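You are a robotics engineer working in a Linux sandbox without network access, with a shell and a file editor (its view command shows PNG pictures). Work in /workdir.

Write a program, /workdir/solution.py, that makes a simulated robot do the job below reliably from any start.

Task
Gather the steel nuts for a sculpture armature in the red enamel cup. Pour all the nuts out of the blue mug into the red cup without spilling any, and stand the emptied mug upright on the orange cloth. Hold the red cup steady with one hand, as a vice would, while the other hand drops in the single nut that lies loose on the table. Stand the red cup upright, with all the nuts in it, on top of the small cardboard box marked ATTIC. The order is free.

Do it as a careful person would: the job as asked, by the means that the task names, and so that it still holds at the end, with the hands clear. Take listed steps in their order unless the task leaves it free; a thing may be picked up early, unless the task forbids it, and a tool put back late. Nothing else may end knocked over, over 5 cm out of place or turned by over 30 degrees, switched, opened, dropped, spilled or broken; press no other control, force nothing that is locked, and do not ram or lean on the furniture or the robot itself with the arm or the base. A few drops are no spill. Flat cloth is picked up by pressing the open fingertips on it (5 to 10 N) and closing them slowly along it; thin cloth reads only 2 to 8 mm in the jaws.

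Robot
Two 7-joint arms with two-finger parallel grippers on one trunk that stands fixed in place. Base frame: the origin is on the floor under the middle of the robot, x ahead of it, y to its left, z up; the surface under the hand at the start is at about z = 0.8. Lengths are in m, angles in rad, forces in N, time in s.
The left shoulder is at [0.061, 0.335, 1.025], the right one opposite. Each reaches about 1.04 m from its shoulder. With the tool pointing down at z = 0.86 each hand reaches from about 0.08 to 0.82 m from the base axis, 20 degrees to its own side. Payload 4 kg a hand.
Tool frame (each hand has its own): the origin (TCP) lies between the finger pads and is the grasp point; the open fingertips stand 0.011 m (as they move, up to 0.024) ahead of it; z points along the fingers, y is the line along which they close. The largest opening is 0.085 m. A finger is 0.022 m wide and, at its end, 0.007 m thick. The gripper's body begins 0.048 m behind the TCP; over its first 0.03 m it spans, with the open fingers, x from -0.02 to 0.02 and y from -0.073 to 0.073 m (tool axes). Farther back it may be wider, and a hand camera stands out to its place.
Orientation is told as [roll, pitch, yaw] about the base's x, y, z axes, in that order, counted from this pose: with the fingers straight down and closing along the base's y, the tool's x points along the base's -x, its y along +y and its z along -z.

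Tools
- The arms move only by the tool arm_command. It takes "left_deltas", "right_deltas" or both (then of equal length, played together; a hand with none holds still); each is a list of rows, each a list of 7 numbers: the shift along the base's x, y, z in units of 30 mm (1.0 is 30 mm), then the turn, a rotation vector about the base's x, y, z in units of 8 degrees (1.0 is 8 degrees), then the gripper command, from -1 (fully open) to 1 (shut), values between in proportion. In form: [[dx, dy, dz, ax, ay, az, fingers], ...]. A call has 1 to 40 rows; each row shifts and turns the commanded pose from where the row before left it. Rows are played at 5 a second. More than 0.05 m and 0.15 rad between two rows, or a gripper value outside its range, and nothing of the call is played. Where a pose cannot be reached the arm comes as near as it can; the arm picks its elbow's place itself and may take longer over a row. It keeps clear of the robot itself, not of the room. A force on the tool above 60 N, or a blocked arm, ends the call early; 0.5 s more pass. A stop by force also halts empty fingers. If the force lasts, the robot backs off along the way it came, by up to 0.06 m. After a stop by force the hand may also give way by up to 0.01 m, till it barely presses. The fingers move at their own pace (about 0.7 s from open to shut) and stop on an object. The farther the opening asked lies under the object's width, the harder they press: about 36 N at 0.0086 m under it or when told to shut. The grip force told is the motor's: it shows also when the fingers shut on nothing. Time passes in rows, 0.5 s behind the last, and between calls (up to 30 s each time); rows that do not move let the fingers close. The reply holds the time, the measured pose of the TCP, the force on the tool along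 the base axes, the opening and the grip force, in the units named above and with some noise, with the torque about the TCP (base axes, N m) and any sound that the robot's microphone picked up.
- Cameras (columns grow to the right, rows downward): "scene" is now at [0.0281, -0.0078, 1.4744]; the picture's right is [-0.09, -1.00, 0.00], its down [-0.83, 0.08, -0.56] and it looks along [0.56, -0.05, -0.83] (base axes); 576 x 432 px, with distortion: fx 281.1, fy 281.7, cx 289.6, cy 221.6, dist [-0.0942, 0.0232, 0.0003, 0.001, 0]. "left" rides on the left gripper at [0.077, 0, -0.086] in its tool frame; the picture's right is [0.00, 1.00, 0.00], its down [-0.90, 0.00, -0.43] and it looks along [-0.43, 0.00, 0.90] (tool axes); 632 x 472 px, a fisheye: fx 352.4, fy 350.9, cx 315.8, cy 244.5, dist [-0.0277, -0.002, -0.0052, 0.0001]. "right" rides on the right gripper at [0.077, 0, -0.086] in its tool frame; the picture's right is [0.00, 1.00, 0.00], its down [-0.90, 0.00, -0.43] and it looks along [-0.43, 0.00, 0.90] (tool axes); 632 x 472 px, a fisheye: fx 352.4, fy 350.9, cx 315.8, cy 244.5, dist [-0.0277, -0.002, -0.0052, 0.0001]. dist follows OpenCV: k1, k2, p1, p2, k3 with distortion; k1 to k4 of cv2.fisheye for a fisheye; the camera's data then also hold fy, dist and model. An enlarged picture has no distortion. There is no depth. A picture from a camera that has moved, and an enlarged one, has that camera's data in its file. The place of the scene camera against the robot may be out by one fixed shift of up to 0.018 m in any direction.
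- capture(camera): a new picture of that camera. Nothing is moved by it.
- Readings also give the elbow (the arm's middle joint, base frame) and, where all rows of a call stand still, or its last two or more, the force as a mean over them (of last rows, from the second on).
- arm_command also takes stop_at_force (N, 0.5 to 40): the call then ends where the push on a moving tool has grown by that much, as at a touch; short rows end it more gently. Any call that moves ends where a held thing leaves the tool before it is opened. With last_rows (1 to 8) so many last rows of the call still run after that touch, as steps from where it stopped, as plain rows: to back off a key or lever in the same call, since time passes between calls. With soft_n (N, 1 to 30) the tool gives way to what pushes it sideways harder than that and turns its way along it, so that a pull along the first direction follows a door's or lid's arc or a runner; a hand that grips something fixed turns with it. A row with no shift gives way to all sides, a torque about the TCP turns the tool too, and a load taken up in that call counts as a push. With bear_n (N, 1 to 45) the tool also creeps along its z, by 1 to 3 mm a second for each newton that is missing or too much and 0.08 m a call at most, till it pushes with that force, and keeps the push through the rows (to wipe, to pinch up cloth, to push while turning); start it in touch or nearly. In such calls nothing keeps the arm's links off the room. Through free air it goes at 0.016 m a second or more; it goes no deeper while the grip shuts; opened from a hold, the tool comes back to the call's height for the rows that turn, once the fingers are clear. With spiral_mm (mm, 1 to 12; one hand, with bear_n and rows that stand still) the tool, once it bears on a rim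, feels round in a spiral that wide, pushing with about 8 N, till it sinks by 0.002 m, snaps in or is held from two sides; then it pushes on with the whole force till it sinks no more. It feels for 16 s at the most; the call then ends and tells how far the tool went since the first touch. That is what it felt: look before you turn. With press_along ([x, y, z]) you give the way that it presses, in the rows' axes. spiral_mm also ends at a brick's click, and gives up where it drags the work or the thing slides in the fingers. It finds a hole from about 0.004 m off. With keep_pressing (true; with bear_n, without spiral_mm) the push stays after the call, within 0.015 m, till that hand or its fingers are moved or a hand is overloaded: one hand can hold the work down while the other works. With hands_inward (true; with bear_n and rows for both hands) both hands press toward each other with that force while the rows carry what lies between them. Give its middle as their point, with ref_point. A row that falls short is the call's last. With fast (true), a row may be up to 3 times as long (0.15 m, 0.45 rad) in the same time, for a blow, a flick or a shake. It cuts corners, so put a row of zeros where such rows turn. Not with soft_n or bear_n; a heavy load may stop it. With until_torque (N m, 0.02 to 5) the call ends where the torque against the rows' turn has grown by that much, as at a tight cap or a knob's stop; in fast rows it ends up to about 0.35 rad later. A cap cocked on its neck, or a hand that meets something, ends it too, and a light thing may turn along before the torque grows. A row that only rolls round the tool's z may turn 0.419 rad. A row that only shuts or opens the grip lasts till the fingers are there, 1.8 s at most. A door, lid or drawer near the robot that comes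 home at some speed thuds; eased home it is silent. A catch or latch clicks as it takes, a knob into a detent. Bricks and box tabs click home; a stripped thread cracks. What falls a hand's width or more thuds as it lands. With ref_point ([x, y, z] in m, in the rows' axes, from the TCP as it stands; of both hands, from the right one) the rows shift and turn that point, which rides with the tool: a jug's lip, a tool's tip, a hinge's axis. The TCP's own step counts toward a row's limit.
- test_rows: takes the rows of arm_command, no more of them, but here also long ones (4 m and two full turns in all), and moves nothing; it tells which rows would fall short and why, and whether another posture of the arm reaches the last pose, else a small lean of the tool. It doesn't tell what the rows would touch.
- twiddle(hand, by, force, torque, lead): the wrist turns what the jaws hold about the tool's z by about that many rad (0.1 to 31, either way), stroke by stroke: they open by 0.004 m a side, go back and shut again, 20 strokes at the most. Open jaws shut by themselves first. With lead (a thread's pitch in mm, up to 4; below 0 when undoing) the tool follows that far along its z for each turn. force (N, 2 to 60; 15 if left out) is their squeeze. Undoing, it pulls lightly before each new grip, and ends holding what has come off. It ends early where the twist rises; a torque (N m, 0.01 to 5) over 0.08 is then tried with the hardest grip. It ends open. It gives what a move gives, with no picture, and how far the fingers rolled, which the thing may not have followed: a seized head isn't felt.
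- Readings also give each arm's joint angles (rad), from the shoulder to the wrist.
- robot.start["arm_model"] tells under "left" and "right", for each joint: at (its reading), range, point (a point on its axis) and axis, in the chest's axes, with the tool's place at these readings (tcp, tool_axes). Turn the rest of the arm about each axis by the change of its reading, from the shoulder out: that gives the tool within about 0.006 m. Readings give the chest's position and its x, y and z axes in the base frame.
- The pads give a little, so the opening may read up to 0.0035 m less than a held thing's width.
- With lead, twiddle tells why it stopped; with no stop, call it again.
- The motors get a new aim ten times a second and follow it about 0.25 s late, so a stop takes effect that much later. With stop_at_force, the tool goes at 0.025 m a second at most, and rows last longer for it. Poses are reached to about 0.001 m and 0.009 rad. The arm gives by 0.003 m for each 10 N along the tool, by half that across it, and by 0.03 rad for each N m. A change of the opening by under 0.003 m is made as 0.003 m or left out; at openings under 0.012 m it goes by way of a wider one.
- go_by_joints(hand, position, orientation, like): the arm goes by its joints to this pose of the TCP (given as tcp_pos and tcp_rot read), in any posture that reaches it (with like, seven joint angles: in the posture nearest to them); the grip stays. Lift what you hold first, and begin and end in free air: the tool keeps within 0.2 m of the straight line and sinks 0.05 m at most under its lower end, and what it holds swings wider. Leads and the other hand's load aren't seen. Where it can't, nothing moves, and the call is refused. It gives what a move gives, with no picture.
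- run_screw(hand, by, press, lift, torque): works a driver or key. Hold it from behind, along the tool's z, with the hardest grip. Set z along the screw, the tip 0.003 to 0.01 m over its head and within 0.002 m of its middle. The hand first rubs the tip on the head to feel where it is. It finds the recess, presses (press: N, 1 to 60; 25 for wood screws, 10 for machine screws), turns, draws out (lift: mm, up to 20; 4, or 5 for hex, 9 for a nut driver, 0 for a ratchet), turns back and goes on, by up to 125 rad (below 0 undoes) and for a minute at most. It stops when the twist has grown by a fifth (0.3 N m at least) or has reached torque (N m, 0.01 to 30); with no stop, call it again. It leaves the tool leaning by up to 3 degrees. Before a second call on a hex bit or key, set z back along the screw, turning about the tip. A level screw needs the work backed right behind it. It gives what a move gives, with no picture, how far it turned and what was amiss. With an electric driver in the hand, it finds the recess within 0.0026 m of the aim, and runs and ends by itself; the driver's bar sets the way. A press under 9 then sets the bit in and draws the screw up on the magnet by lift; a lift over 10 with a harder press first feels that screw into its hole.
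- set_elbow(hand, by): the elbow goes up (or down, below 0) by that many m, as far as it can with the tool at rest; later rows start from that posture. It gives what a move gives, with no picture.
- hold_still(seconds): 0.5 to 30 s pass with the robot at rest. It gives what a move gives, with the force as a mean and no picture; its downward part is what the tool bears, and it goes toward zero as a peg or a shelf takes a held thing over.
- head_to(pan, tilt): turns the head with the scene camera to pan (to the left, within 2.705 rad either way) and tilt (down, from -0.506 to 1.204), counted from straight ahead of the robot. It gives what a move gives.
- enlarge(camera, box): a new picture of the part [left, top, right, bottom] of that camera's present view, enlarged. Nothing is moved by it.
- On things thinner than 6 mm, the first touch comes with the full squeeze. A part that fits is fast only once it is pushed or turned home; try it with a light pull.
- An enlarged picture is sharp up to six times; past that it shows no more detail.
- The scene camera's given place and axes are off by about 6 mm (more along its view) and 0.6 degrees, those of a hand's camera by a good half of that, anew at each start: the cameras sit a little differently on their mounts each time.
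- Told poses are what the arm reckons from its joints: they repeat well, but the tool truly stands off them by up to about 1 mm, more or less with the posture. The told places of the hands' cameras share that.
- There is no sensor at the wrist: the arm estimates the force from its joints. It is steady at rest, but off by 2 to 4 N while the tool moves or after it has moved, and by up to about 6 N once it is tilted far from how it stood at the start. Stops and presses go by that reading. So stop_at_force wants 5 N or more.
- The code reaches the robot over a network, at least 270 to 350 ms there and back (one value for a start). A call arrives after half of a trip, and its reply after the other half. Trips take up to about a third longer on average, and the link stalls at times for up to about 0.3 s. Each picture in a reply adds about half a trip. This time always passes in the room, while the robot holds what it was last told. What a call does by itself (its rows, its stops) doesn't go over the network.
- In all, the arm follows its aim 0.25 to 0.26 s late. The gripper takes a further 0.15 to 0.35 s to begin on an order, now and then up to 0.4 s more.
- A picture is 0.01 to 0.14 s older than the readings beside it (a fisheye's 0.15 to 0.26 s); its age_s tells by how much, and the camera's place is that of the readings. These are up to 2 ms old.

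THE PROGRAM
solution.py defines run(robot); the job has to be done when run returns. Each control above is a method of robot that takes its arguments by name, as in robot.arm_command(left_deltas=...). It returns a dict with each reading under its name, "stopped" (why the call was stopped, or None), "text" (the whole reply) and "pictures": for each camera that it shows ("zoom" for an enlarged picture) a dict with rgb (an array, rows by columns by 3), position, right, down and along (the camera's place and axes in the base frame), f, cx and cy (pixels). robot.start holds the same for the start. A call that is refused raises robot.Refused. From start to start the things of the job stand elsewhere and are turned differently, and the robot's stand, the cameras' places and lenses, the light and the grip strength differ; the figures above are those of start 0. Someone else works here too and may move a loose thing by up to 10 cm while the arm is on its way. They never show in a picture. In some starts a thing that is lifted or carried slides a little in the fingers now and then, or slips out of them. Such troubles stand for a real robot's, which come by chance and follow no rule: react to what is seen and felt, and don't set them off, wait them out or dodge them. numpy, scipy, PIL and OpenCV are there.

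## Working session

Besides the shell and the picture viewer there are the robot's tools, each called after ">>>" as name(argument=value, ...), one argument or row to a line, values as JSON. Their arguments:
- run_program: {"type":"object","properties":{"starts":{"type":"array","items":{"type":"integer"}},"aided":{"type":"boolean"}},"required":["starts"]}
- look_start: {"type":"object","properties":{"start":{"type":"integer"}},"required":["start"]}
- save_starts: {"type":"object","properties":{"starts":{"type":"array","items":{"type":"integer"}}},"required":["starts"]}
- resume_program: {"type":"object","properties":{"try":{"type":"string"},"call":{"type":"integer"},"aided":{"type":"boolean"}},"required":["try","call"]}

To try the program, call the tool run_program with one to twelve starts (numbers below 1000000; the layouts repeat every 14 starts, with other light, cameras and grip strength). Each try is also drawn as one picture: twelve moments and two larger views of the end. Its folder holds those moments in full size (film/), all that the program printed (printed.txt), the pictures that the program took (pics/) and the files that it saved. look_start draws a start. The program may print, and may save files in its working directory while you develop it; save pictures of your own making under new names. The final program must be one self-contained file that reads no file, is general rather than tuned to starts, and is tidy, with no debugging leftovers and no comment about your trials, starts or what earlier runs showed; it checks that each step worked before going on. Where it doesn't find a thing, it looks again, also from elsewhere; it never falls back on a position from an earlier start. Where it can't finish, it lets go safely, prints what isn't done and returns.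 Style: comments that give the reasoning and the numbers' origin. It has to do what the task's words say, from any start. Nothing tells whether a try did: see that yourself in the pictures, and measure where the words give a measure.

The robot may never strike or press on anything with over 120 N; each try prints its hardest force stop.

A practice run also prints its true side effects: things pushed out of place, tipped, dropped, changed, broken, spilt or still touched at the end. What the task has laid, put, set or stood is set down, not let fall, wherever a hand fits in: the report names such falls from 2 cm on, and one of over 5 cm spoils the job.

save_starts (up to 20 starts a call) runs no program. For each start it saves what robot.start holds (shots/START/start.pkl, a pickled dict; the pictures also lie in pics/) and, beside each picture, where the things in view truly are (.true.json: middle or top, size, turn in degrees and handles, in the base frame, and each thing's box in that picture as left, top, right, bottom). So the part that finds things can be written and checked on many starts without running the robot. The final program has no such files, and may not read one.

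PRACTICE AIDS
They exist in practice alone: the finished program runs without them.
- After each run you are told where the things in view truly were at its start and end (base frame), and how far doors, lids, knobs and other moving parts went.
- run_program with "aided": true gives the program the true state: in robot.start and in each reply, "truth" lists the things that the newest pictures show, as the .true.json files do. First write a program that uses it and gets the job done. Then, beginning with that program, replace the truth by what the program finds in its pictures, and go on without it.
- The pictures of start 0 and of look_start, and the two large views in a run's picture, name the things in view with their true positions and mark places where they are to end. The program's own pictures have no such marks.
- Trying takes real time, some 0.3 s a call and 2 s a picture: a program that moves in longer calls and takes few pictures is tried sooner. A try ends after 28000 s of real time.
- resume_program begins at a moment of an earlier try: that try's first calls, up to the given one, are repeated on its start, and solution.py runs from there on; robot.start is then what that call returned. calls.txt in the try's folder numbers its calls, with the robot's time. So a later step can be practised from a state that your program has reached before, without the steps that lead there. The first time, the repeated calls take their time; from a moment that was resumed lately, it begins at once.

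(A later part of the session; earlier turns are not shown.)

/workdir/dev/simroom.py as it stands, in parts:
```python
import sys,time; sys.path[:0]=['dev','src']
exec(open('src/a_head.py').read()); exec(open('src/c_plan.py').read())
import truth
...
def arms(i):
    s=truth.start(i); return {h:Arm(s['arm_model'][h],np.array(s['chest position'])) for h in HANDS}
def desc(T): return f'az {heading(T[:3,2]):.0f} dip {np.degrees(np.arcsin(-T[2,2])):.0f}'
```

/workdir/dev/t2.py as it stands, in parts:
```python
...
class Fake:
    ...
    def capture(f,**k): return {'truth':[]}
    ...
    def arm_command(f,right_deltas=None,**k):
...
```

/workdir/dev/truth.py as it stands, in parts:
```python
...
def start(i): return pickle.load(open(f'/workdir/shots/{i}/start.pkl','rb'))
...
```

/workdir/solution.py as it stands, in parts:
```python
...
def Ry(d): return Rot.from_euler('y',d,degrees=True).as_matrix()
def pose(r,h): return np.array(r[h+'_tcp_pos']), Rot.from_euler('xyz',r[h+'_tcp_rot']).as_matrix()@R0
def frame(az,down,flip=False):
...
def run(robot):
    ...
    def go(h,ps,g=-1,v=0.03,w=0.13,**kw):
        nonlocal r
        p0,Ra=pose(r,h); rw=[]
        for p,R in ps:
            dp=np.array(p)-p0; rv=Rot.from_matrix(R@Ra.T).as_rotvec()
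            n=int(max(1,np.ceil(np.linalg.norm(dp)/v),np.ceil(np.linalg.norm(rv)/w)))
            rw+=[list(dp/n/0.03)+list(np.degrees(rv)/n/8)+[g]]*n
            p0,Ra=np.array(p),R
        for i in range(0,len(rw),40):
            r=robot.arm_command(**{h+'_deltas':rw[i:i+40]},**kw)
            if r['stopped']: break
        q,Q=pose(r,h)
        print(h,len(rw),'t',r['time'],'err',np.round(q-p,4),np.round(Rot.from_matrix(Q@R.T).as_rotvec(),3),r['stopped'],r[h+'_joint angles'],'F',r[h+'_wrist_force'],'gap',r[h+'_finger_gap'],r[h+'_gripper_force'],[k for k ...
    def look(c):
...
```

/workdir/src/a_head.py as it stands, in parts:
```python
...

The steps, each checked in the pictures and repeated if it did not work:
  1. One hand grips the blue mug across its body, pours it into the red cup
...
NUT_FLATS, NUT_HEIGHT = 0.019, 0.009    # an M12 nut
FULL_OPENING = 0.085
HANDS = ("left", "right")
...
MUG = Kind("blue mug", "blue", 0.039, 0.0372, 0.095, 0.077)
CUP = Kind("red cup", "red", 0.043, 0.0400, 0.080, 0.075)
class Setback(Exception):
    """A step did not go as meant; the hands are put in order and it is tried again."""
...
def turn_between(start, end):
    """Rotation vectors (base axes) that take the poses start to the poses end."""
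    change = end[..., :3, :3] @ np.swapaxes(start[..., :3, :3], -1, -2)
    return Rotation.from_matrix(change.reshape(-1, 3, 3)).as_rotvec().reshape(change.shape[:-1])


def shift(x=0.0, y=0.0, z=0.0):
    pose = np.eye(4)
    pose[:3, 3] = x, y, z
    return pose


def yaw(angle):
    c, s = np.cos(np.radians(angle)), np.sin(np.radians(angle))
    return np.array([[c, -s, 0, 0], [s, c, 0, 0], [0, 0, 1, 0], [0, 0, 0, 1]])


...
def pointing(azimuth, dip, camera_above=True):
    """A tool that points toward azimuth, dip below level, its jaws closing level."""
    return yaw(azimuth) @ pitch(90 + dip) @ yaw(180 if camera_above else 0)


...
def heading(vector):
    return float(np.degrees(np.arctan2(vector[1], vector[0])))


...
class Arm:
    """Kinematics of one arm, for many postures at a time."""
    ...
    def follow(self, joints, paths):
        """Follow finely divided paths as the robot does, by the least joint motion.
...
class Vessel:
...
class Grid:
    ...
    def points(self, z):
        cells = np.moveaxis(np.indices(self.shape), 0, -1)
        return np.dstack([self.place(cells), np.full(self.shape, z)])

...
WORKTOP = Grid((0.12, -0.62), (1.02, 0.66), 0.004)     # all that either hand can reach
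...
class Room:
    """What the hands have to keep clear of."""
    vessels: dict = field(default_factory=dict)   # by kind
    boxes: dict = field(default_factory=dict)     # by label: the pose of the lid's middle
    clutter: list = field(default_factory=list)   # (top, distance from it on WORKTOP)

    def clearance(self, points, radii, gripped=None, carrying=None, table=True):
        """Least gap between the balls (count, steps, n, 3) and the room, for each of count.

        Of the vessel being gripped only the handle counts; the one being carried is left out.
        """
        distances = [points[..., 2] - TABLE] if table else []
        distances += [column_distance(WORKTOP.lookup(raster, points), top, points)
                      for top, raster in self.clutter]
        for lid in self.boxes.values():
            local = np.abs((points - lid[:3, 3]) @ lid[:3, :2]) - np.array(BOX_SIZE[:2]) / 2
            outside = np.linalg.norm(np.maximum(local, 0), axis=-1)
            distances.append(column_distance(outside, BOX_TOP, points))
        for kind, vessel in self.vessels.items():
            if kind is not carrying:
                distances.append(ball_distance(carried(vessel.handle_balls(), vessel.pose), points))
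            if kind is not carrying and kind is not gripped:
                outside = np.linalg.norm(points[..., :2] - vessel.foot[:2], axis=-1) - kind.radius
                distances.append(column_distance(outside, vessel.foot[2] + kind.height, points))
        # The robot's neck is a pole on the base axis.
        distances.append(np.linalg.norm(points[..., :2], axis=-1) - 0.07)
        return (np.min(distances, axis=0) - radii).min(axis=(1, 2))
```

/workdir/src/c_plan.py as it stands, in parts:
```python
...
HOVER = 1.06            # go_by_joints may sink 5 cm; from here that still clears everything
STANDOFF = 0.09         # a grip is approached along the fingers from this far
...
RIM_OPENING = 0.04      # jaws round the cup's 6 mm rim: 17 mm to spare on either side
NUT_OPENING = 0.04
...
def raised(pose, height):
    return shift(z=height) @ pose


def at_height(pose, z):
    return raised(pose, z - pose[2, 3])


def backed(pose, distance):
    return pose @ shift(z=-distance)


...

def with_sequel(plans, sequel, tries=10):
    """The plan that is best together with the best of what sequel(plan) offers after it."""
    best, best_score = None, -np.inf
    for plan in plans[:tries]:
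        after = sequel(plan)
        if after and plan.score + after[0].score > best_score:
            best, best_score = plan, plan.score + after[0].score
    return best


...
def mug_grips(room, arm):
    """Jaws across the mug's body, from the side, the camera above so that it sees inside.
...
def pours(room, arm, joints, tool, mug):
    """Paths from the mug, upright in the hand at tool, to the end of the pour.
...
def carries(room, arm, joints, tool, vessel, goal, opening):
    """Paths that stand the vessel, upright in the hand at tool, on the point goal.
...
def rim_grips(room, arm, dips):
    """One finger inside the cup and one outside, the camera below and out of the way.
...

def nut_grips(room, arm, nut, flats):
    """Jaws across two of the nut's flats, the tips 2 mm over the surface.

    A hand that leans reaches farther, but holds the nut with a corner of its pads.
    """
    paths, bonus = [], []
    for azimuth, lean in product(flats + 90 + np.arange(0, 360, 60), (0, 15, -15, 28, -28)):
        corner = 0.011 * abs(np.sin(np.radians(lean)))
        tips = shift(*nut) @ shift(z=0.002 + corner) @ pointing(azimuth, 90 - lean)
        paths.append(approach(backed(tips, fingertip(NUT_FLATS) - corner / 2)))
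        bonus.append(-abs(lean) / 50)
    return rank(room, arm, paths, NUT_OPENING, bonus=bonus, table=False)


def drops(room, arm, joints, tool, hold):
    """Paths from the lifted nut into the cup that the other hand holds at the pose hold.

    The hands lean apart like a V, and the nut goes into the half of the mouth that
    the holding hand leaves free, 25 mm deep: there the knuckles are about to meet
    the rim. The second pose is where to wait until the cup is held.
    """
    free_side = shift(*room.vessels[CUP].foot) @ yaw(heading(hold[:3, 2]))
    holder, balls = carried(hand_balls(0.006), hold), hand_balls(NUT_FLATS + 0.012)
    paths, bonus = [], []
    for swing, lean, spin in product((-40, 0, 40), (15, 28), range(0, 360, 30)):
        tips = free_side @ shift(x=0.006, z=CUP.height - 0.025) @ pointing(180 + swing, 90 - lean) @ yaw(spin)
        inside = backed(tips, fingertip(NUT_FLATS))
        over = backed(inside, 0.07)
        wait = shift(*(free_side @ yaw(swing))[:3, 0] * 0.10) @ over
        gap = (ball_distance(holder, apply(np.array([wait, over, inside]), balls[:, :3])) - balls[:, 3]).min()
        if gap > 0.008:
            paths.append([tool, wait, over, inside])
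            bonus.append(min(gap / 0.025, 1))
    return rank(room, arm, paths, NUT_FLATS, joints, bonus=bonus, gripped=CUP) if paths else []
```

```bash
cd /workdir; df -h . | tail -1; free -g | head -2; python3 - <<'E'
s=open('src/a_head.py').read()
s=s.replace('''    clutter: list = field(default_factory=list)   # (top, distance from it on WORKTOP)
''','''    clutter: list = field(default_factory=list)   # (top, distance from it on WORKTOP)
    cloth: np.ndarray = None                      # its middle
    nuts: list = field(default_factory=list)      # the pose of each loose nut, x toward a flat
''')
open('src/a_head.py','w').write(s)
s=open('src/c_plan.py').read()
s=s.replace('''def with_sequel(plans, sequel, tries=10):
    """The plan that is best together with the best of what sequel(plan) offers after it."""
    best, best_score = None, -np.inf
    for plan in plans[:tries]:
        after = sequel(plan)
        if after and plan.score + after[0].score > best_score:
            best, best_score = plan, plan.score + after[0].score
    return best
''','''def with_sequel(plans, sequel, compared=4):
    """The plan that is best together with the best of what sequel(plan) offers after it."""
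    pairs = []
    for plan in plans[:40]:
        pairs += [(plan.score + after.score, plan) for after in sequel(plan)[:1]]
        if len(pairs) == compared:
            break
    return max(pairs, key=lambda pair: pair[0])[1] if pairs else None
''')
s=s.replace('''def nut_grips(room, arm, nut, flats):''','''def nut_grips(room, arm, nut):''')
s=s.replace('''product(flats + 90 + np.arange(0, 360, 60), (0, 15, -15, 28, -28))''','''product(range(30, 390, 60), (0, 15, -15, 28, -28))''')
s=s.replace('''tips = shift(*nut) @ shift(z=0.002 + corner)''','''tips = nut @ shift(z=0.002 + corner)''')
s=s.replace('''    for swing, lean, spin in product((-40, 0, 40), (15, 28), range(0, 360, 30)):
        tips = free_side @ shift(x=0.006, z=CUP.height - 0.025) @ pointing(180 + swing, 90 - lean) @ yaw(spin)
''','''    for swing, (lean, depth), spin in product((-50, -25, 0, 25, 50), ((22, 0.025), (30, 0.020), (38, 0.015)),
                                              range(0, 360, 30)):
        tips = free_side @ shift(x=0.004, z=CUP.height - depth) @ pointing(180 + swing, 90 - lean) @ yaw(spin)
''')
open('src/c_plan.py','w').write(s)
E
cat > src/d_job.py <<'E'
# ---------------------------------------------------------------- driving the robot

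FAST = (0.045, 0.14)      # shift (m) and turn (rad) per row: just under the limits of a row
STEADY = (0.020, 0.10)    # with a load
SLOW = (0.008, 0.06)      # next to things, and while the nuts slide
DOWNWARD = np.diag([-1.0, 1.0, -1.0])    # the tool's axes when roll, pitch and yaw are 0
# Where an idle hand waits: out of the other's way, its camera facing the table's middle.
PARKED = {"left": shift(0.50, 0.40, 1.12) @ pointing(-90, 50),
          "right": shift(0.50, -0.40, 1.12) @ pointing(90, 50)}


def other(hand):
    return HANDS[1 - HANDS.index(hand)]


class Body:
    """The robot's hands and cameras, in terms of poses and openings."""

    def __init__(self, robot):
        self.robot, self.readings = robot, robot.start
        chest = np.array(robot.start["chest position"])
        self.arms = {hand: Arm(robot.start["arm_model"][hand], chest) for hand in HANDS}
        self.asked = dict.fromkeys(HANDS, FULL_OPENING)

    def tool(self, hand):
        pose = shift(*self.readings[hand + "_tcp_pos"])
        pose[:3, :3] = Rotation.from_euler("xyz", self.readings[hand + "_tcp_rot"]).as_matrix() @ DOWNWARD
        return pose

    def joints(self, hand):
        return np.array(self.readings[hand + "_joint angles"])

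    def opening(self, hand):
        return self.readings[hand + "_finger_gap"]

    def rows(self, hand, poses, pace):
        rows, last = [], self.tool(hand)
        fingers = 1 - 2 * self.asked[hand] / FULL_OPENING
        for pose in poses:
            step, turn = pose[:3, 3] - last[:3, 3], turn_between(last, pose)
            count = int(1 + max(np.linalg.norm(step) / pace[0], np.linalg.norm(turn) / pace[1]))
            rows += [np.r_[step / 0.03 / count, np.degrees(turn) / 8 / count, fingers].tolist()] * count
            last = pose
        return rows

    def can_follow(self, hand, poses):
        """Ask the robot itself; a test takes long rows, so a whole path fits in one."""
        rows = self.rows(hand, poses, (0.3, 1.0))
        return "every row is in reach" in self.robot.test_rows(**{hand + "_deltas": rows})["text"]

    def try_move(self, hand, poses, pace, **options):
        """Go through the poses; gives why the robot stopped early, or None."""
        rows = self.rows(hand, poses, pace)
        for first in range(0, len(rows), 40):
            self.readings = self.robot.arm_command(**{hand + "_deltas": rows[first:first + 40]}, **options)
            if self.readings["stopped"]:
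                return self.readings["stopped"]
        if np.linalg.norm(self.tool(hand)[:3, 3] - poses[-1][:3, 3]) > 0.008:
            return "it fell short"
        return None

    def move(self, hand, poses, pace, **options):
        why = self.try_move(hand, poses, pace, **options)
        if why:
            raise Setback(f"the {hand} hand did not get there: {why}")

    def set_jaws(self, hand, opening):
        if opening != self.asked[hand]:
            self.asked[hand] = opening
            row = [0.0] * 6 + [1 - 2 * opening / FULL_OPENING]
            self.readings = self.robot.arm_command(**{hand + "_deltas": [row]})

    def wait(self, seconds):
        self.readings = self.robot.hold_still(seconds=seconds)

    def travel(self, hand, pose, like):
        """A long way through free air, into the posture like."""
        angles = Rotation.from_matrix(pose[:3, :3] @ DOWNWARD).as_euler("xyz")
        try:
            self.readings = self.robot.go_by_joints(hand=hand, position=pose[:3, 3].tolist(),
                                                    orientation=angles.tolist(), like=like.tolist())
        except self.robot.Refused as why:
            raise Setback(f"the {hand} arm found no way: {why}")
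        if self.readings["stopped"]:
            raise Setback(f"the {hand} arm was stopped: {self.readings['stopped']}")

    def withdraw(self, hand):
        """Draw the fingers back along themselves, then rise into free air."""
        if self.tool(hand)[2, 3] < HOVER - 0.02:
            self.try_move(hand, [backed(self.tool(hand), 0.05)], STEADY)
            self.try_move(hand, [at_height(self.tool(hand), max(HOVER, self.tool(hand)[2, 3]))], FAST)

    def park(self, hand):
        if np.linalg.norm(self.tool(hand)[:3, 3] - PARKED[hand][:3, 3]) > 0.02:
            self.withdraw(hand)
            postures = self.arms[hand].postures(PARKED[hand][None])[:, 0]
            self.travel(hand, PARKED[hand], min(postures, key=lambda q: np.abs(q - self.joints(hand)).max()))

    def look(self, *cameras):
        return [self.robot.capture(camera=camera)["pictures"][camera] for camera in cameras]


# ---------------------------------------------------------------- the job

MOVED = 0.02    # a thing this far from where it was planned for needs a new plan


class Job:
    def __init__(self, robot):
        self.body, self.room = Body(robot), Room()
        self.held = {}      # by hand: the kind of vessel and its pose in the tool frame
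        self.poured = False

    def survey(self):
        for hand in HANDS:
            self.body.park(hand)
        pictures = self.body.look("scene", *HANDS)
        room = self.room
        room.vessels = {kind: find_vessel(pictures, kind) for kind in (MUG, CUP)}
        room.boxes = find_boxes(pictures)
        room.cloth = find_cloth(pictures)
        room.nuts = find_nuts(pictures)
        room.clutter = find_clutter(pictures)

    def choose(self, hands, planner, what):
        """The first of the hands for which planner(arm) has a plan, and that plan."""
        for hand in hands:
            plan = planner(self.body.arms[hand])
            if plan:
                return hand, plan
        raise Setback(f"no way to {what}")

    def confirmed(self, hand, plans, what):
        """The best of the plans that the robot says it can follow."""
        for plan in plans[:6]:
            if self.body.can_follow(hand, plan.path[1:]):
                return plan
        raise Setback(f"no way to {what}")

    def reach(self, hand, plan, opening, place, locate, name):
        """Bring the open jaws round the thing at place, looking again at each stage."""
        body, planned = self.body, plan.path[-1]
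        body.set_jaws(hand, opening)
        body.travel(hand, plan.path[0], plan.start)

        def corrected():
            seen = locate(body.look(hand))
            if seen is None or np.linalg.norm(seen - place) > MOVED:
                raise Setback(f"the {name} is not where it was")
            return shift(*(seen - place)) @ planned

        body.move(hand, [backed(corrected(), STANDOFF)], FAST)
        body.move(hand, [backed(corrected(), 0.045)], STEADY)
        grip = corrected()
        body.move(hand, [backed(grip, 0.04), grip], SLOW, stop_at_force=12)

    def grip_vessel(self, hand, plan, kind):
        opening, width = (FULL_OPENING, 2 * MUG.radius) if kind is MUG else (RIM_OPENING, 0.005)

        def locate(pictures):
            seen = find_vessel(pictures, kind)
            if seen:
                self.room.vessels[kind] = seen
                return seen.foot

        self.reach(hand, plan, opening, self.room.vessels[kind].foot, locate, kind.name)
        self.body.set_jaws(hand, 0)
        if abs(self.body.opening(hand) - width) > 0.0045:
            raise Setback(f"the jaws missed the {kind.name}")
        self.held[hand] = kind, np.linalg.inv(self.body.tool(hand)) @ self.room.vessels[kind].pose

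    def in_hand(self, hand):
        kind, grip = self.held[hand]
        pose = self.body.tool(hand) @ grip
        return Vessel(kind, pose[:3, 3], heading(pose[:3, 0]))

    def stand(self, hand, locate, name):
        """Carry the held vessel to the point that locate finds, set it down and let go."""
        body, kind = self.body, self.held[hand][0]
        goal = locate()
        for _ in range(3):
            plan = self.confirmed(hand, carries(self.room, body.arms[hand], body.joints(hand), body.tool(hand),
                                                self.in_hand(hand), goal, body.opening(hand)),
                                  f"carry the {kind.name} to the {name}")
            body.move(hand, plan.path[1:-1], STEADY)
            planned, goal = goal, locate()
            if np.linalg.norm(goal - planned) < MOVED:
                return self.set_down(hand, goal[2])
        raise Setback(f"the {name} does not stay in its place")

    def set_down(self, hand, level):
        body = self.body
        for _ in range(3):
            before = body.tool(hand)
            body.try_move(hand, [raised(before, level - self.in_hand(hand).foot[2] - 0.012)], SLOW, stop_at_force=7)
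            if self.in_hand(hand).foot[2] < level + 0.005 or before[2, 3] - body.tool(hand)[2, 3] < 0.003:
                break
        kind = self.held.pop(hand)[0]
        body.set_jaws(hand, FULL_OPENING if kind is MUG else RIM_OPENING)
        body.withdraw(hand)

    def empty_the_mug(self):
        body, room = self.body, self.room

        def planner(arm):
            return with_sequel(mug_grips(room, arm),
                               lambda grip: pours(room, arm, grip.end, grip.path[-1], room.vessels[MUG]))

        hand, plan = self.choose(("right", "left"), planner, "pour the mug")
        self.grip_vessel(hand, plan, MUG)
        plan = self.confirmed(hand, pours(room, body.arms[hand], body.joints(hand), body.tool(hand),
                                          self.in_hand(hand)), "pour the mug")
        place, path = room.vessels[CUP].foot, plan.path[2:-1]
        body.move(hand, plan.path[1:3], STEADY)
        for poses, pace in ((path[1:4], STEADY), (path[4:], SLOW)):
            cup = room.vessels[CUP] = find_vessel(body.look(hand, other(hand)), CUP)
            if np.linalg.norm(cup.foot - place) > MOVED:
                raise Setback("the cup is not where it was")
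            body.move(hand, shift(*(cup.foot - place)) @ poses, pace)
        body.wait(0.8)
        body.look(hand)
        body.move(hand, shift(*(cup.foot - place)) @ path[-2::-1], STEADY)
        self.poured = True
        self.stand(hand, lambda: find_cloth(body.look("scene", *HANDS)), "cloth")

    def add_a_nut(self):
        body, room = self.body, self.room
        nut = room.nuts[0]
        hand, plan = self.choose(("right", "left"), lambda arm: next(iter(nut_grips(room, arm, nut)), None),
                                 "pick up the nut")
        holder = other(hand)

        def locate(pictures):
            return min((seen[:3, 3] for seen in find_nuts(pictures)), default=None,
                       key=lambda place: np.linalg.norm(place - nut[:3, 3]))

        self.reach(hand, plan, NUT_OPENING, nut[:3, 3], locate, "nut")
        body.set_jaws(hand, 0)
        if abs(body.opening(hand) - NUT_FLATS) > 0.005:
            raise Setback("the jaws missed the nut")
        body.move(hand, [backed(body.tool(hand), 0.04), at_height(backed(body.tool(hand), 0.04), 0.95)], STEADY)
        body.look(hand)

        def ways_in(hold):
            return drops(room, body.arms[hand], body.joints(hand), body.tool(hand), hold.path[-1])

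        hold = with_sequel(rim_grips(room, body.arms[holder], (45,)), ways_in, 8)
        if hold is None:
            raise Setback("no way to hold the cup")
        plan, place = self.confirmed(hand, ways_in(hold), "bring the nut to the cup"), room.vessels[CUP].foot
        body.move(hand, plan.path[1:2], STEADY)
        self.grip_vessel(holder, hold, CUP)
        over, inside = shift(*(room.vessels[CUP].foot - place)) @ plan.path[2:]
        body.move(hand, [over], STEADY)
        body.look(hand)
        body.move(hand, [inside], SLOW, stop_at_force=12)
        body.look(hand, holder, "scene")
        body.set_jaws(hand, NUT_FLATS + 0.012)
        body.move(hand, [over], STEADY)
        body.look(hand)
        body.move(hand, plan.path[1:2], STEADY)
        del self.held[holder]
        body.set_jaws(holder, RIM_OPENING)
        body.withdraw(holder)

    def shelve_the_cup(self):
        body, room = self.body, self.room
        lid = room.boxes["ATTIC"][:3, 3]

        def planner(arm):
            return with_sequel(rim_grips(room, arm, (60, 50)),
                               lambda grip: carries(room, arm, grip.end, grip.path[-1], room.vessels[CUP], lid, 0.006))

        hand, plan = self.choose(("left", "right"), planner, "carry the cup")
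        self.grip_vessel(hand, plan, CUP)

        def locate():
            room.boxes = find_boxes(body.look("scene", *HANDS))
            return room.boxes["ATTIC"][:3, 3]

        self.stand(hand, locate, "box")


def run(robot):
    job = Job(robot)
    for step in (job.empty_the_mug, job.add_a_nut, job.shelve_the_cup):
        for _ in range(3):
            try:
                job.survey()
                step()
                break
            except Setback as why:
                print("Setback:", why)
                job.body.wait(1)
                job.body.look("scene", *HANDS)
                for hand in HANDS:
                    if hand in job.held and job.body.opening(hand) > 0.002:
                        return
                    job.held.pop(hand, None)
                    job.body.set_jaws(hand, 0.04 if job.body.asked[hand] < 0.05 and job.body.opening(hand) < .06 else FULL_OPENING)
    job.survey()
E
cat > dev/log.py <<'E'

# ======== development only: logging wrapper
import pickle, time as _time, sys as _sys
_TRUTH={}; _N=[0]; _NUTS=[]
class _Log:
    def __init__(s,robot):
        s.r=robot; s.start=robot.start; s.Refused=robot.Refused; s.last=robot.start; s.note(robot.start); s.dump(robot.start,'start')
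    def note(s,rep):
        T=rep.get('truth') or []
        for t in T:
            if t['name']=='stored box': _TRUTH['CELLAR' if t['centre'][1]>.33 and abs(t['yaw']+90)<1 else 'ATTIC']=t
            elif t['name']!='steel nut': _TRUTH[t['name']]=t
        if rep.get('pictures'): _NUTS.append([t for t in T if t['name']=='steel nut'])
    def dump(s,rep,tag):
        for c,p in rep['pictures'].items():
            p=dict(p); p['rgb']=cv2.imencode('.png',p['rgb'])[1]; _N[0]+=1
            st={k:v for k,v in s.last.items() if k not in('pictures','truth','text')}
            pickle.dump(dict(camera=c,picture=p,truth=rep.get('truth'),known=dict(_TRUTH),readings=st,tag=tag),open(f'p{_N[0]:03d}_{c}.pkl','wb'))
    def __getattr__(s,name):
        f=getattr(s.r,name)
        def g(**kw):
            f0=_sys._getframe(1); tag=[]
            while f0 and f0.f_code.co_name!='run': tag.append(f0.f_code.co_name); f0=f0.f_back
            tag='<'.join(t for t in tag if t[0]!='<' and t not in('try_move','look'))
            try: rep=f(**kw)
            except s.Refused as e: print('   REFUSED',name,tag,e); raise
            s.note(rep)
            if 'time' in rep:
                s.last=rep; h=kw.get('hand') or ('left' if 'left_deltas' in kw else 'right')
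                extra=[l for l in rep['text'].split('\n') if not l.startswith(('left_','right_','time','chest','head','left joints','right joints'))]
                print(f"  {rep['time']:6.1f} {h[0]} {tag[:44]:44s}",rep[h+'_tcp_pos'],'F',rep[h+'_wrist_force'],'gap',rep[h+'_finger_gap'],'q',np.round(rep[h+'_joint angles'],2).tolist(),*[e[:150] for e in extra])
            elif name=='test_rows':
                if 'every row is in reach' not in rep['text']: print('   TEST',rep['text'][:300])
            if rep.get('pictures'):
                s.dump(rep,tag)
                if rep.get('truth') and VERBOSE: print(f'     p{_N[0]}',list(rep['pictures'])[0],' '.join(f"{t['name'][:6]}{t['centre']}{'t%d'%t['tilt'] if t.get('tilt') else ''}" for t in rep['truth'] if t['name'] in('mug','enamel mug','steel nut')))
            return rep
        return g
VERBOSE=True
_run=run
def run(robot):
    _run(_Log(robot))
E
cat > dev/aid.py <<'E'

# ======== development only: truth in place of perception
def find_vessel(pictures,kind):
    t=_TRUTH['mug' if kind is MUG else 'enamel mug']; y=np.radians(t['yaw']); o=.019 if kind is MUG else .016
    return Vessel(kind,np.r_[np.array(t['centre'][:2])-o*np.array([np.cos(y),np.sin(y)]),t['foot_top_z'][0]],t['yaw'])
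def find_boxes(pictures):
    return {k:shift(*_TRUTH[k]['centre'][:2],.9)@yaw(_TRUTH[k]['yaw']) for k in('ATTIC','CELLAR') if k in _TRUTH}
def find_cloth(pictures): return np.array(_TRUTH['duster']['centre'])
def find_nuts(pictures):
    out=[]
    for T in _NUTS[-len(pictures):]:
        for t in T:
            c=np.array(t['centre'])
            if c[2]<.82 and all(np.linalg.norm(c[:2]-find_vessel(0,k).foot[:2])>.04 for k in(MUG,CUP)): out.append(shift(c[0],c[1],t['foot_top_z'][0])@yaw(t['yaw']+30))
    return out
def find_clutter(pictures):
    P=WORKTOP.points(0)
    def rect(n):
        t=_TRUTH[n]; l=np.abs((P-[*t['centre'][:2],0])@yaw(t['yaw'])[:3,:2])-np.array(t['size'][:2])/2; return np.linalg.norm(np.maximum(l,0),axis=-1)
    return [(.838,np.minimum(rect('moisture meter'),rect('stuffed envelope'))),(.92,rect('cash box'))]
E
cat src/a_head.py src/c_plan.py src/d_job.py dev/log.py dev/aid.py > solution.py; python3 -c "import solution"
```

```text
/dev/vda        252G  1.5G   80G   2% /
               total        used        free      shared  buff/cache   available
Mem:               3           0           3           0           0           3
```

>>> run_program(
  starts=[0],
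  aided=true,
)

```text
start 0: the program ran to its end; ended at 405 s after 194 calls; force stops 0; side effects: none; picture: runs/004_start0/film.png
truly, at the start (base frame, m): mug middle [0.385, -0.032, 0.847], turned 90.0 degrees; enamel mug middle [0.352, 0.095, 0.84], turned -1.0 degrees; steel nut middle [0.385, -0.036, 0.811], turned 90.0 degrees; steel nut middle [0.385, -0.064, 0.811], turned 90.0 degrees; duster middle [0.627, -0.098, 0.801], its own corners [[0.722, -0.185, 0.801], [0.715, -0.008, 0.801], [0.538, -0.014, 0.801], [0.544, -0.19, 0.801]], 100% lying open; steel nut middle [0.48, -0.06, 0.804], turned -118.0 degrees; stored box middle [0.733, 0.099, 0.85], turned 179.0 degrees; cash box key middle [0.535, -0.35, 0.901], turned 90.0 degrees; stuffed envelope middle [0.405, -0.25, 0.812], turned -90.0 degrees; cash box lock middle [0.535, -0.35, 0.877], turned to -0.0 degrees (shut 0.0, open 90.0); stuffed envelope middle [0.405, -0.25, 0.804], turned -90.0 degrees; cash box lid middle [0.588, -0.35, 0.878], turned to -0.0 degrees (shut 0.0, open 100.0); moisture meter switch middle [0.405, 0.293, 0.833], slid to 0.0 (shut 0.0, open 0.022); moisture meter middle [0.424, 0.252, 0.812], turned -70.0 degrees; cash box middle [0.59, -0.35, 0.83], turned -90.0 degrees
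truly, at the end (base frame, m): mug middle [0.645, -0.09, 0.848], turned 22.0 degrees; enamel mug middle [0.333, 0.08, 0.84], turned -27.0 degrees; steel nut middle [0.338, 0.102, 0.814], turned -99.0 degrees; steel nut middle [0.321, 0.084, 0.808], turned -2.0 degrees; duster middle [0.627, -0.098, 0.801], its own corners [[0.722, -0.185, 0.801], [0.715, -0.008, 0.801], [0.538, -0.014, 0.801], [0.544, -0.19, 0.801]], 100% lying open; steel nut middle [0.319, -0.04, 0.81], turned 120.0 degrees; stored box middle [0.733, 0.099, 0.85], turned 179.0 degrees; cash box key middle [0.535, -0.35, 0.901], turned 90.0 degrees; cash box lock middle [0.535, -0.35, 0.877], turned to -0.0 degrees (shut 0.0, open 90.0); cash box lid middle [0.588, -0.35, 0.878], turned to -0.0 degrees (shut 0.0, open 100.0); moisture meter switch middle [0.405, 0.293, 0.833], slid to 0.0 (shut 0.0, open 0.022); cash box middle [0.59, -0.35, 0.83], turned -90.0 degrees; stored box middle [0.685, 0.4, 0.85], turned -90.0 degrees; moisture meter middle [0.424, 0.252, 0.812], turned -70.0 degrees; stuffed envelope middle [0.405, -0.25, 0.812], turned -90.0 degrees; stuffed envelope middle [0.405, -0.25, 0.804], turned -90.0 degrees
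truly, parts that move: cash box lock turns from 0 (shut) to 90 (open) degrees: -0 at the start, -0 to -0 on the way, -0 at the end; cash box lid turns from 0 (shut) to 100 (open) degrees: -0 at the start, -0 to -0 on the way, -0 at the end; moisture meter switch slides from 0 (shut) to 22 (open) mm: 0 at the start, 0 to 0 on the way, 0 at the end
 [0.341, 0.104, 0.814]t90 steel [0.328, 0.085, 0.808]t180 steel [0.319, -0.04, 0.81]t90
   381.1 l move<reach<grip_vessel<shelve_the_cup        [0.3161, 0.1366, 0.911] F [-1.6, -1.2, 2.1] gap 0.0403 q [-0.02, 0.52, -0.2, 1.96, -0.5, 1.16, -0.65]
     p84 left mug[0.645, -0.09, 0.848] enamel[0.339, 0.082, 0.84] steel [0.341, 0.104, 0.814]t90 steel [0.328, 0.085, 0.808]t180 steel [0.319, -0.04, 0.81]t90
   384.3 l move<reach<grip_vessel<shelve_the_cup        [0.2956, 0.1167, 0.8756] F [0.0, -2.3, 2.9] gap 0.0403 q [0.02, 0.57, -0.22, 2.04, -0.55, 1.01, -0.61]
   385.9 l set_jaws<grip_vessel<shelve_the_cup          [0.2963, 0.1161, 0.8764] F [0.2, -2.1, 3.0] gap 0.0105 q [0.02, 0.57, -0.23, 2.04, -0.56, 1.01, -0.61]
Setback: the jaws missed the red cup
   387.8 r wait                                         [0.5, -0.4, 1.12] F [1.1, 0.7, -1.0] gap 0.0403 q [-0.62, 0.51, -0.12, 1.18, 2.58, -1.8, -1.1]
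     p85 scene mug[0.645, -0.09, 0.848] enamel[0.333, 0.08, 0.84]t1 steel [0.337, 0.102, 0.814]t89 steel [0.321, 0.083, 0.809]t179 steel [0.319, -0.04, 0.81]t90
     p86 left mug[0.645, -0.09, 0.848] enamel[0.333, 0.08, 0.84]t1 steel [0.337, 0.102, 0.814]t89 steel [0.321, 0.083, 0.809]t179 steel [0.319, -0.04, 0.81]t90
     p87 right mug[0.645, -0.09, 0.848] enamel[0.333, 0.08, 0.84]t1 steel [0.337, 0.102, 0.814]t89 steel [0.321, 0.083, 0.809]t179 steel [0.319, -0.04, 0.81]t90
   390.9 l set_jaws                                     [0.2961, 0.1164, 0.8761] F [-0.4, -1.3, 3.0] gap 0.0403 q [0.03, 0.57, -0.22, 2.04, -0.55, 1.01, -0.62]
   392.3 l withdraw<park<survey                         [0.319, 0.139, 0.9143] F [-2.3, -0.4, 0.8] gap 0.0403 q [-0.02, 0.51, -0.2, 1.95, -0.5, 1.17, -0.65]
   394.0 l withdraw<park<survey                         [0.3186, 0.1388, 1.0605] F [-0.5, -2.3, 1.9] gap 0.0403 q [-0.02, 0.28, -0.2, 1.72, -0.5, 1.58, -0.85]
   403.3 l travel<park<survey                           [0.5, 0.3996, 1.1203] F [0.7, -3.2, 1.8] gap 0.0403 q [-0.68, 0.52, -0.23, 1.17, -0.51, 1.78, 2.0]
     p88 scene mug[0.645, -0.09, 0.848] enamel[0.333, 0.08, 0.84] steel [0.338, 0.102, 0.814]t90 steel [0.321, 0.084, 0.808]t180 steel [0.319, -0.04, 0.81]t90
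     p89 left mug[0.645, -0.09, 0.848] enamel[0.333, 0.08, 0.84] steel [0.338, 0.102, 0.814]t90 steel [0.321, 0.084, 0.808]t180 steel [0.319, -0.04, 0.81]t90
     p90 right mug[0.645, -0.09, 0.848] enamel[0.333, 0.08, 0.84] steel [0.338, 0.102, 0.814]t90 steel [0.321, 0.084, 0.808]t180 steel [0.319, -0.04, 0.81]t90
```

```bash
cd /workdir; ls -la . src dev runs runs/004_start0 | head -150; wc -l src/*.py dev/*.py
```

```text
.:
total 72
drwxr-xr-x  8 agent agent  4096 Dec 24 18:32 .
drwxr-xr-x 22 root  root   4096 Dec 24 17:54 ..
drwxr-xr-x  2 agent agent  4096 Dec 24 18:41 dev
drwxr-xr-x  2 agent agent  4096 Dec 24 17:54 pics
drwxr-xr-x  5 agent agent  4096 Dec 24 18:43 runs
drwxr-xr-x 22 agent agent  4096 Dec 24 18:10 shots
-rw-r--r--  1 agent agent 40148 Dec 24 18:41 solution.py
drwxr-xr-x  2 agent agent  4096 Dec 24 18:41 src
drwxr-xr-x  3 agent agent  4096 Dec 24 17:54 start0

dev:
total 16224
drwxr-xr-x 2 agent agent    4096 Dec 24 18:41 .
drwxr-xr-x 8 agent agent    4096 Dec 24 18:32 ..
-rw-r--r-- 1 agent agent    1166 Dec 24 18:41 aid.py
-rw-r--r-- 1 agent agent     890 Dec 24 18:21 cam.py
-rw-r--r-- 1 agent agent    3370 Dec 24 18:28 exp_pour.py
-rw-r--r-- 1 agent agent 2266188 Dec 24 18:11 hands0.png
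-rw-r--r-- 1 agent agent 2527647 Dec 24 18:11 hands1.png
-rw-r--r-- 1 agent agent 2217815 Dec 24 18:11 hands2.png
-rw-r--r-- 1 agent agent 2376249 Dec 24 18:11 hands3.png
-rw-r--r-- 1 agent agent    2472 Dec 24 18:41 log.py
-rw-r--r-- 1 agent agent 1032310 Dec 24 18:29 m.png
-rw-r--r-- 1 agent agent     744 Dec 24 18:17 mont.py
-rw-r--r-- 1 agent agent 2076578 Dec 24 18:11 scenes0.png
-rw-r--r-- 1 agent agent 2001397 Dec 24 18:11 scenes1.png
-rw-r--r-- 1 agent agent 2027735 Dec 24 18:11 scenes2.png
-rw-r--r-- 1 agent agent    1425 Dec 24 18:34 simroom.py
-rw-r--r-- 1 agent agent    1050 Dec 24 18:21 t1.py
-rw-r--r-- 1 agent agent    2302 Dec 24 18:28 t2.py
-rw-r--r-- 1 agent agent    1981 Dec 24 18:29 t3.py
-rw-r--r-- 1 agent agent     899 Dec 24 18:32 t4.py
-rw-r--r-- 1 agent agent    1056 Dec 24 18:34 t5.py
-rw-r--r-- 1 agent agent     807 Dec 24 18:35 t6.py
-rw-r--r-- 1 agent agent    1151 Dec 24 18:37 t7.py
-rw-r--r-- 1 agent agent    1046 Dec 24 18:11 truth.py

runs:
total 20
drwxr-xr-x 5 agent agent 4096 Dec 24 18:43 .
drwxr-xr-x 8 agent agent 4096 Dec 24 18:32 ..
drwxr-xr-x 4 agent agent 4096 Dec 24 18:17 002_start0
drwxr-xr-x 4 agent agent 4096 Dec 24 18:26 003_start0
drwxr-xr-x 4 agent agent 4096 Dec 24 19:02 004_start0

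runs/004_start0:
total 39400
drwxr-xr-x 4 agent agent    4096 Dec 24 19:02 .
drwxr-xr-x 5 agent agent    4096 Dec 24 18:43 ..
-rw-r--r-- 1 agent agent    4145 Jan  1  1970 calls.txt
drwxr-xr-x 2 agent agent    4096 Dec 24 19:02 film
-rw-r--r-- 1 agent agent 1396476 Jan  1  1970 film.png
-rw-r--r-- 1 agent agent  364914 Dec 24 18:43 p001_scene.pkl
-rw-r--r-- 1 agent agent  453167 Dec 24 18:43 p002_right.pkl
-rw-r--r-- 1 agent agent  397196 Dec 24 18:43 p003_left.pkl
-rw-r--r-- 1 agent agent  358032 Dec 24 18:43 p004_scene.pkl
-rw-r--r-- 1 agent agent  455811 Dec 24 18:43 p005_left.pkl
-rw-r--r-- 1 agent agent  486762 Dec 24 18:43 p006_right.pkl
-rw-r--r-- 1 agent agent  490832 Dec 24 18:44 p007_right.pkl
-rw-r--r-- 1 agent agent  470684 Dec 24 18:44 p008_right.pkl
-rw-r--r-- 1 agent agent  468651 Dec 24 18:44 p009_right.pkl
-rw-r--r-- 1 agent agent  356612 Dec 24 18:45 p010_scene.pkl
-rw-r--r-- 1 agent agent  457808 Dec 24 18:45 p011_left.pkl
-rw-r--r-- 1 agent agent  465251 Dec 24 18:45 p012_right.pkl
-rw-r--r-- 1 agent agent  356955 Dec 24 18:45 p013_scene.pkl
-rw-r--r-- 1 agent agent  450521 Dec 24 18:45 p014_left.pkl
-rw-r--r-- 1 agent agent  485250 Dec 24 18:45 p015_right.pkl
-rw-r--r-- 1 agent agent  494873 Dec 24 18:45 p016_right.pkl
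-rw-r--r-- 1 agent agent  477481 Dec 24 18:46 p017_right.pkl
-rw-r--r-- 1 agent agent  475824 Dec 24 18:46 p018_right.pkl
-rw-r--r-- 1 agent agent  484213 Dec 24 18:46 p019_right.pkl
-rw-r--r-- 1 agent agent  446345 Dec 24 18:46 p020_left.pkl
-rw-r--r-- 1 agent agent  488746 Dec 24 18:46 p021_right.pkl
-rw-r--r-- 1 agent agent  454686 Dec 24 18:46 p022_left.pkl
-rw-r--r-- 1 agent agent  474135 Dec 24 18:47 p023_right.pkl
-rw-r--r-- 1 agent agent  358327 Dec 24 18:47 p024_scene.pkl
-rw-r--r-- 1 agent agent  448177 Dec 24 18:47 p025_left.pkl
-rw-r--r-- 1 agent agent  479361 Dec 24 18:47 p026_right.pkl
-rw-r--r-- 1 agent agent  354671 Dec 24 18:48 p027_scene.pkl
-rw-r--r-- 1 agent agent  441619 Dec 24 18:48 p028_left.pkl
-rw-r--r-- 1 agent agent  462920 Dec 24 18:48 p029_right.pkl
-rw-r--r-- 1 agent agent  357148 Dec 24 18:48 p030_scene.pkl
-rw-r--r-- 1 agent agent  448641 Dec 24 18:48 p031_left.pkl
-rw-r--r-- 1 agent agent  484990 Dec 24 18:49 p032_right.pkl
-rw-r--r-- 1 agent agent  491170 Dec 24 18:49 p033_right.pkl
-rw-r--r-- 1 agent agent  465676 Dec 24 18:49 p034_right.pkl
-rw-r--r-- 1 agent agent  456404 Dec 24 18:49 p035_right.pkl
-rw-r--r-- 1 agent agent  470347 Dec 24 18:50 p036_right.pkl
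-rw-r--r-- 1 agent agent  460642 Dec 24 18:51 p037_left.pkl
-rw-r--r-- 1 agent agent  414503 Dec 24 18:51 p038_left.pkl
-rw-r--r-- 1 agent agent  390991 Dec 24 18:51 p039_left.pkl
-rw-r--r-- 1 agent agent  354886 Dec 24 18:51 p040_scene.pkl
-rw-r--r-- 1 agent agent  370029 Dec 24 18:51 p041_left.pkl
-rw-r--r-- 1 agent agent  429209 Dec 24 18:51 p042_right.pkl
-rw-r--r-- 1 agent agent  357410 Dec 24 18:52 p043_scene.pkl
-rw-r--r-- 1 agent agent  445645 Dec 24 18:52 p044_left.pkl
-rw-r--r-- 1 agent agent  486058 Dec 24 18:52 p045_right.pkl
-rw-r--r-- 1 agent agent  476931 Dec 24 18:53 p046_right.pkl
-rw-r--r-- 1 agent agent  443240 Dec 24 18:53 p047_right.pkl
-rw-r--r-- 1 agent agent  429535 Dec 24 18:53 p048_right.pkl
-rw-r--r-- 1 agent agent  347253 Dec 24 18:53 p049_scene.pkl
-rw-r--r-- 1 agent agent  436605 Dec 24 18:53 p050_left.pkl
-rw-r--r-- 1 agent agent  408184 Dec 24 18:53 p051_right.pkl
-rw-r--r-- 1 agent agent  357434 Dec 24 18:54 p052_scene.pkl
-rw-r--r-- 1 agent agent  436332 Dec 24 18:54 p053_left.pkl
-rw-r--r-- 1 agent agent  488358 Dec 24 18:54 p054_right.pkl
-rw-r--r-- 1 agent agent  475557 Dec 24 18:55 p055_right.pkl
-rw-r--r-- 1 agent agent  437847 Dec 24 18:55 p056_right.pkl
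-rw-r--r-- 1 agent agent  427469 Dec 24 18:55 p057_right.pkl
-rw-r--r-- 1 agent agent  347532 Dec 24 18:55 p058_scene.pkl
-rw-r--r-- 1 agent agent  449079 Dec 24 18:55 p059_left.pkl
-rw-r--r-- 1 agent agent  410244 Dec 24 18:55 p060_right.pkl
-rw-r--r-- 1 agent agent  357308 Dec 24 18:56 p061_scene.pkl
-rw-r--r-- 1 agent agent  434968 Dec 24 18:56 p062_left.pkl
-rw-r--r-- 1 agent agent  489768 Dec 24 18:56 p063_right.pkl
-rw-r--r-- 1 agent agent  448389 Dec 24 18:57 p064_left.pkl
-rw-r--r-- 1 agent agent  412233 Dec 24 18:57 p065_left.pkl
-rw-r--r-- 1 agent agent  399235 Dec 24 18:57 p066_left.pkl
-rw-r--r-- 1 agent agent  358471 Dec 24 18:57 p067_scene.pkl
-rw-r--r-- 1 agent agent  365693 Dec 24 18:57 p068_left.pkl
-rw-r--r-- 1 agent agent  482809 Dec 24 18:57 p069_right.pkl
-rw-r--r-- 1 agent agent  357470 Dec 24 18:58 p070_scene.pkl
-rw-r--r-- 1 agent agent  443971 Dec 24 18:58 p071_left.pkl
-rw-r--r-- 1 agent agent  486299 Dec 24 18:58 p072_right.pkl
-rw-r--r-- 1 agent agent  444070 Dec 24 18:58 p073_left.pkl
-rw-r--r-- 1 agent agent  410736 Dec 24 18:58 p074_left.pkl
-rw-r--r-- 1 agent agent  391517 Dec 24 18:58 p075_left.pkl
-rw-r--r-- 1 agent agent  359468 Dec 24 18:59 p076_scene.pkl
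-rw-r--r-- 1 agent agent  369826 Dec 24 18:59 p077_left.pkl
-rw-r--r-- 1 agent agent  482305 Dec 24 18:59 p078_right.pkl
-rw-r--r-- 1 agent agent  357129 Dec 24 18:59 p079_scene.pkl
-rw-r--r-- 1 agent agent  443502 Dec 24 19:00 p080_left.pkl
-rw-r--r-- 1 agent agent  477142 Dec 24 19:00 p081_right.pkl
-rw-r--r-- 1 agent agent  447354 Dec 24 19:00 p082_left.pkl
-rw-r--r-- 1 agent agent  414117 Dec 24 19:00 p083_left.pkl
-rw-r--r-- 1 agent agent  390141 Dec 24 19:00 p084_left.pkl
-rw-r--r-- 1 agent agent  359789 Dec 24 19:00 p085_scene.pkl
-rw-r--r-- 1 agent agent  372478 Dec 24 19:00 p086_left.pkl
-rw-r--r-- 1 agent agent  488080 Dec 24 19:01 p087_right.pkl
-rw-r--r-- 1 agent agent  357375 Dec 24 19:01 p088_scene.pkl
-rw-r--r-- 1 agent agent  446388 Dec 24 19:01 p089_left.pkl
-rw-r--r-- 1 agent agent  489472 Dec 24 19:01 p090_right.pkl
drwxr-xr-x 2 agent agent   12288 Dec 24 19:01 pics
-rw-r--r-- 1 agent agent   30252 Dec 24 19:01 printed.txt
-rw-r--r-- 1 agent agent   40148 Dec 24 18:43 solution.py

src:
total 52
  314 src/a_head.py
  203 src/c_plan.py
  301 src/d_job.py
   20 dev/aid.py
   22 dev/cam.py
   69 dev/exp_pour.py
   42 dev/log.py
   14 dev/mont.py
   21 dev/simroom.py
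   21 dev/t1.py
   45 dev/t2.py
   33 dev/t3.py
   14 dev/t4.py
   14 dev/t5.py
   14 dev/t6.py
   19 dev/t7.py
   18 dev/truth.py
 1184 total
```

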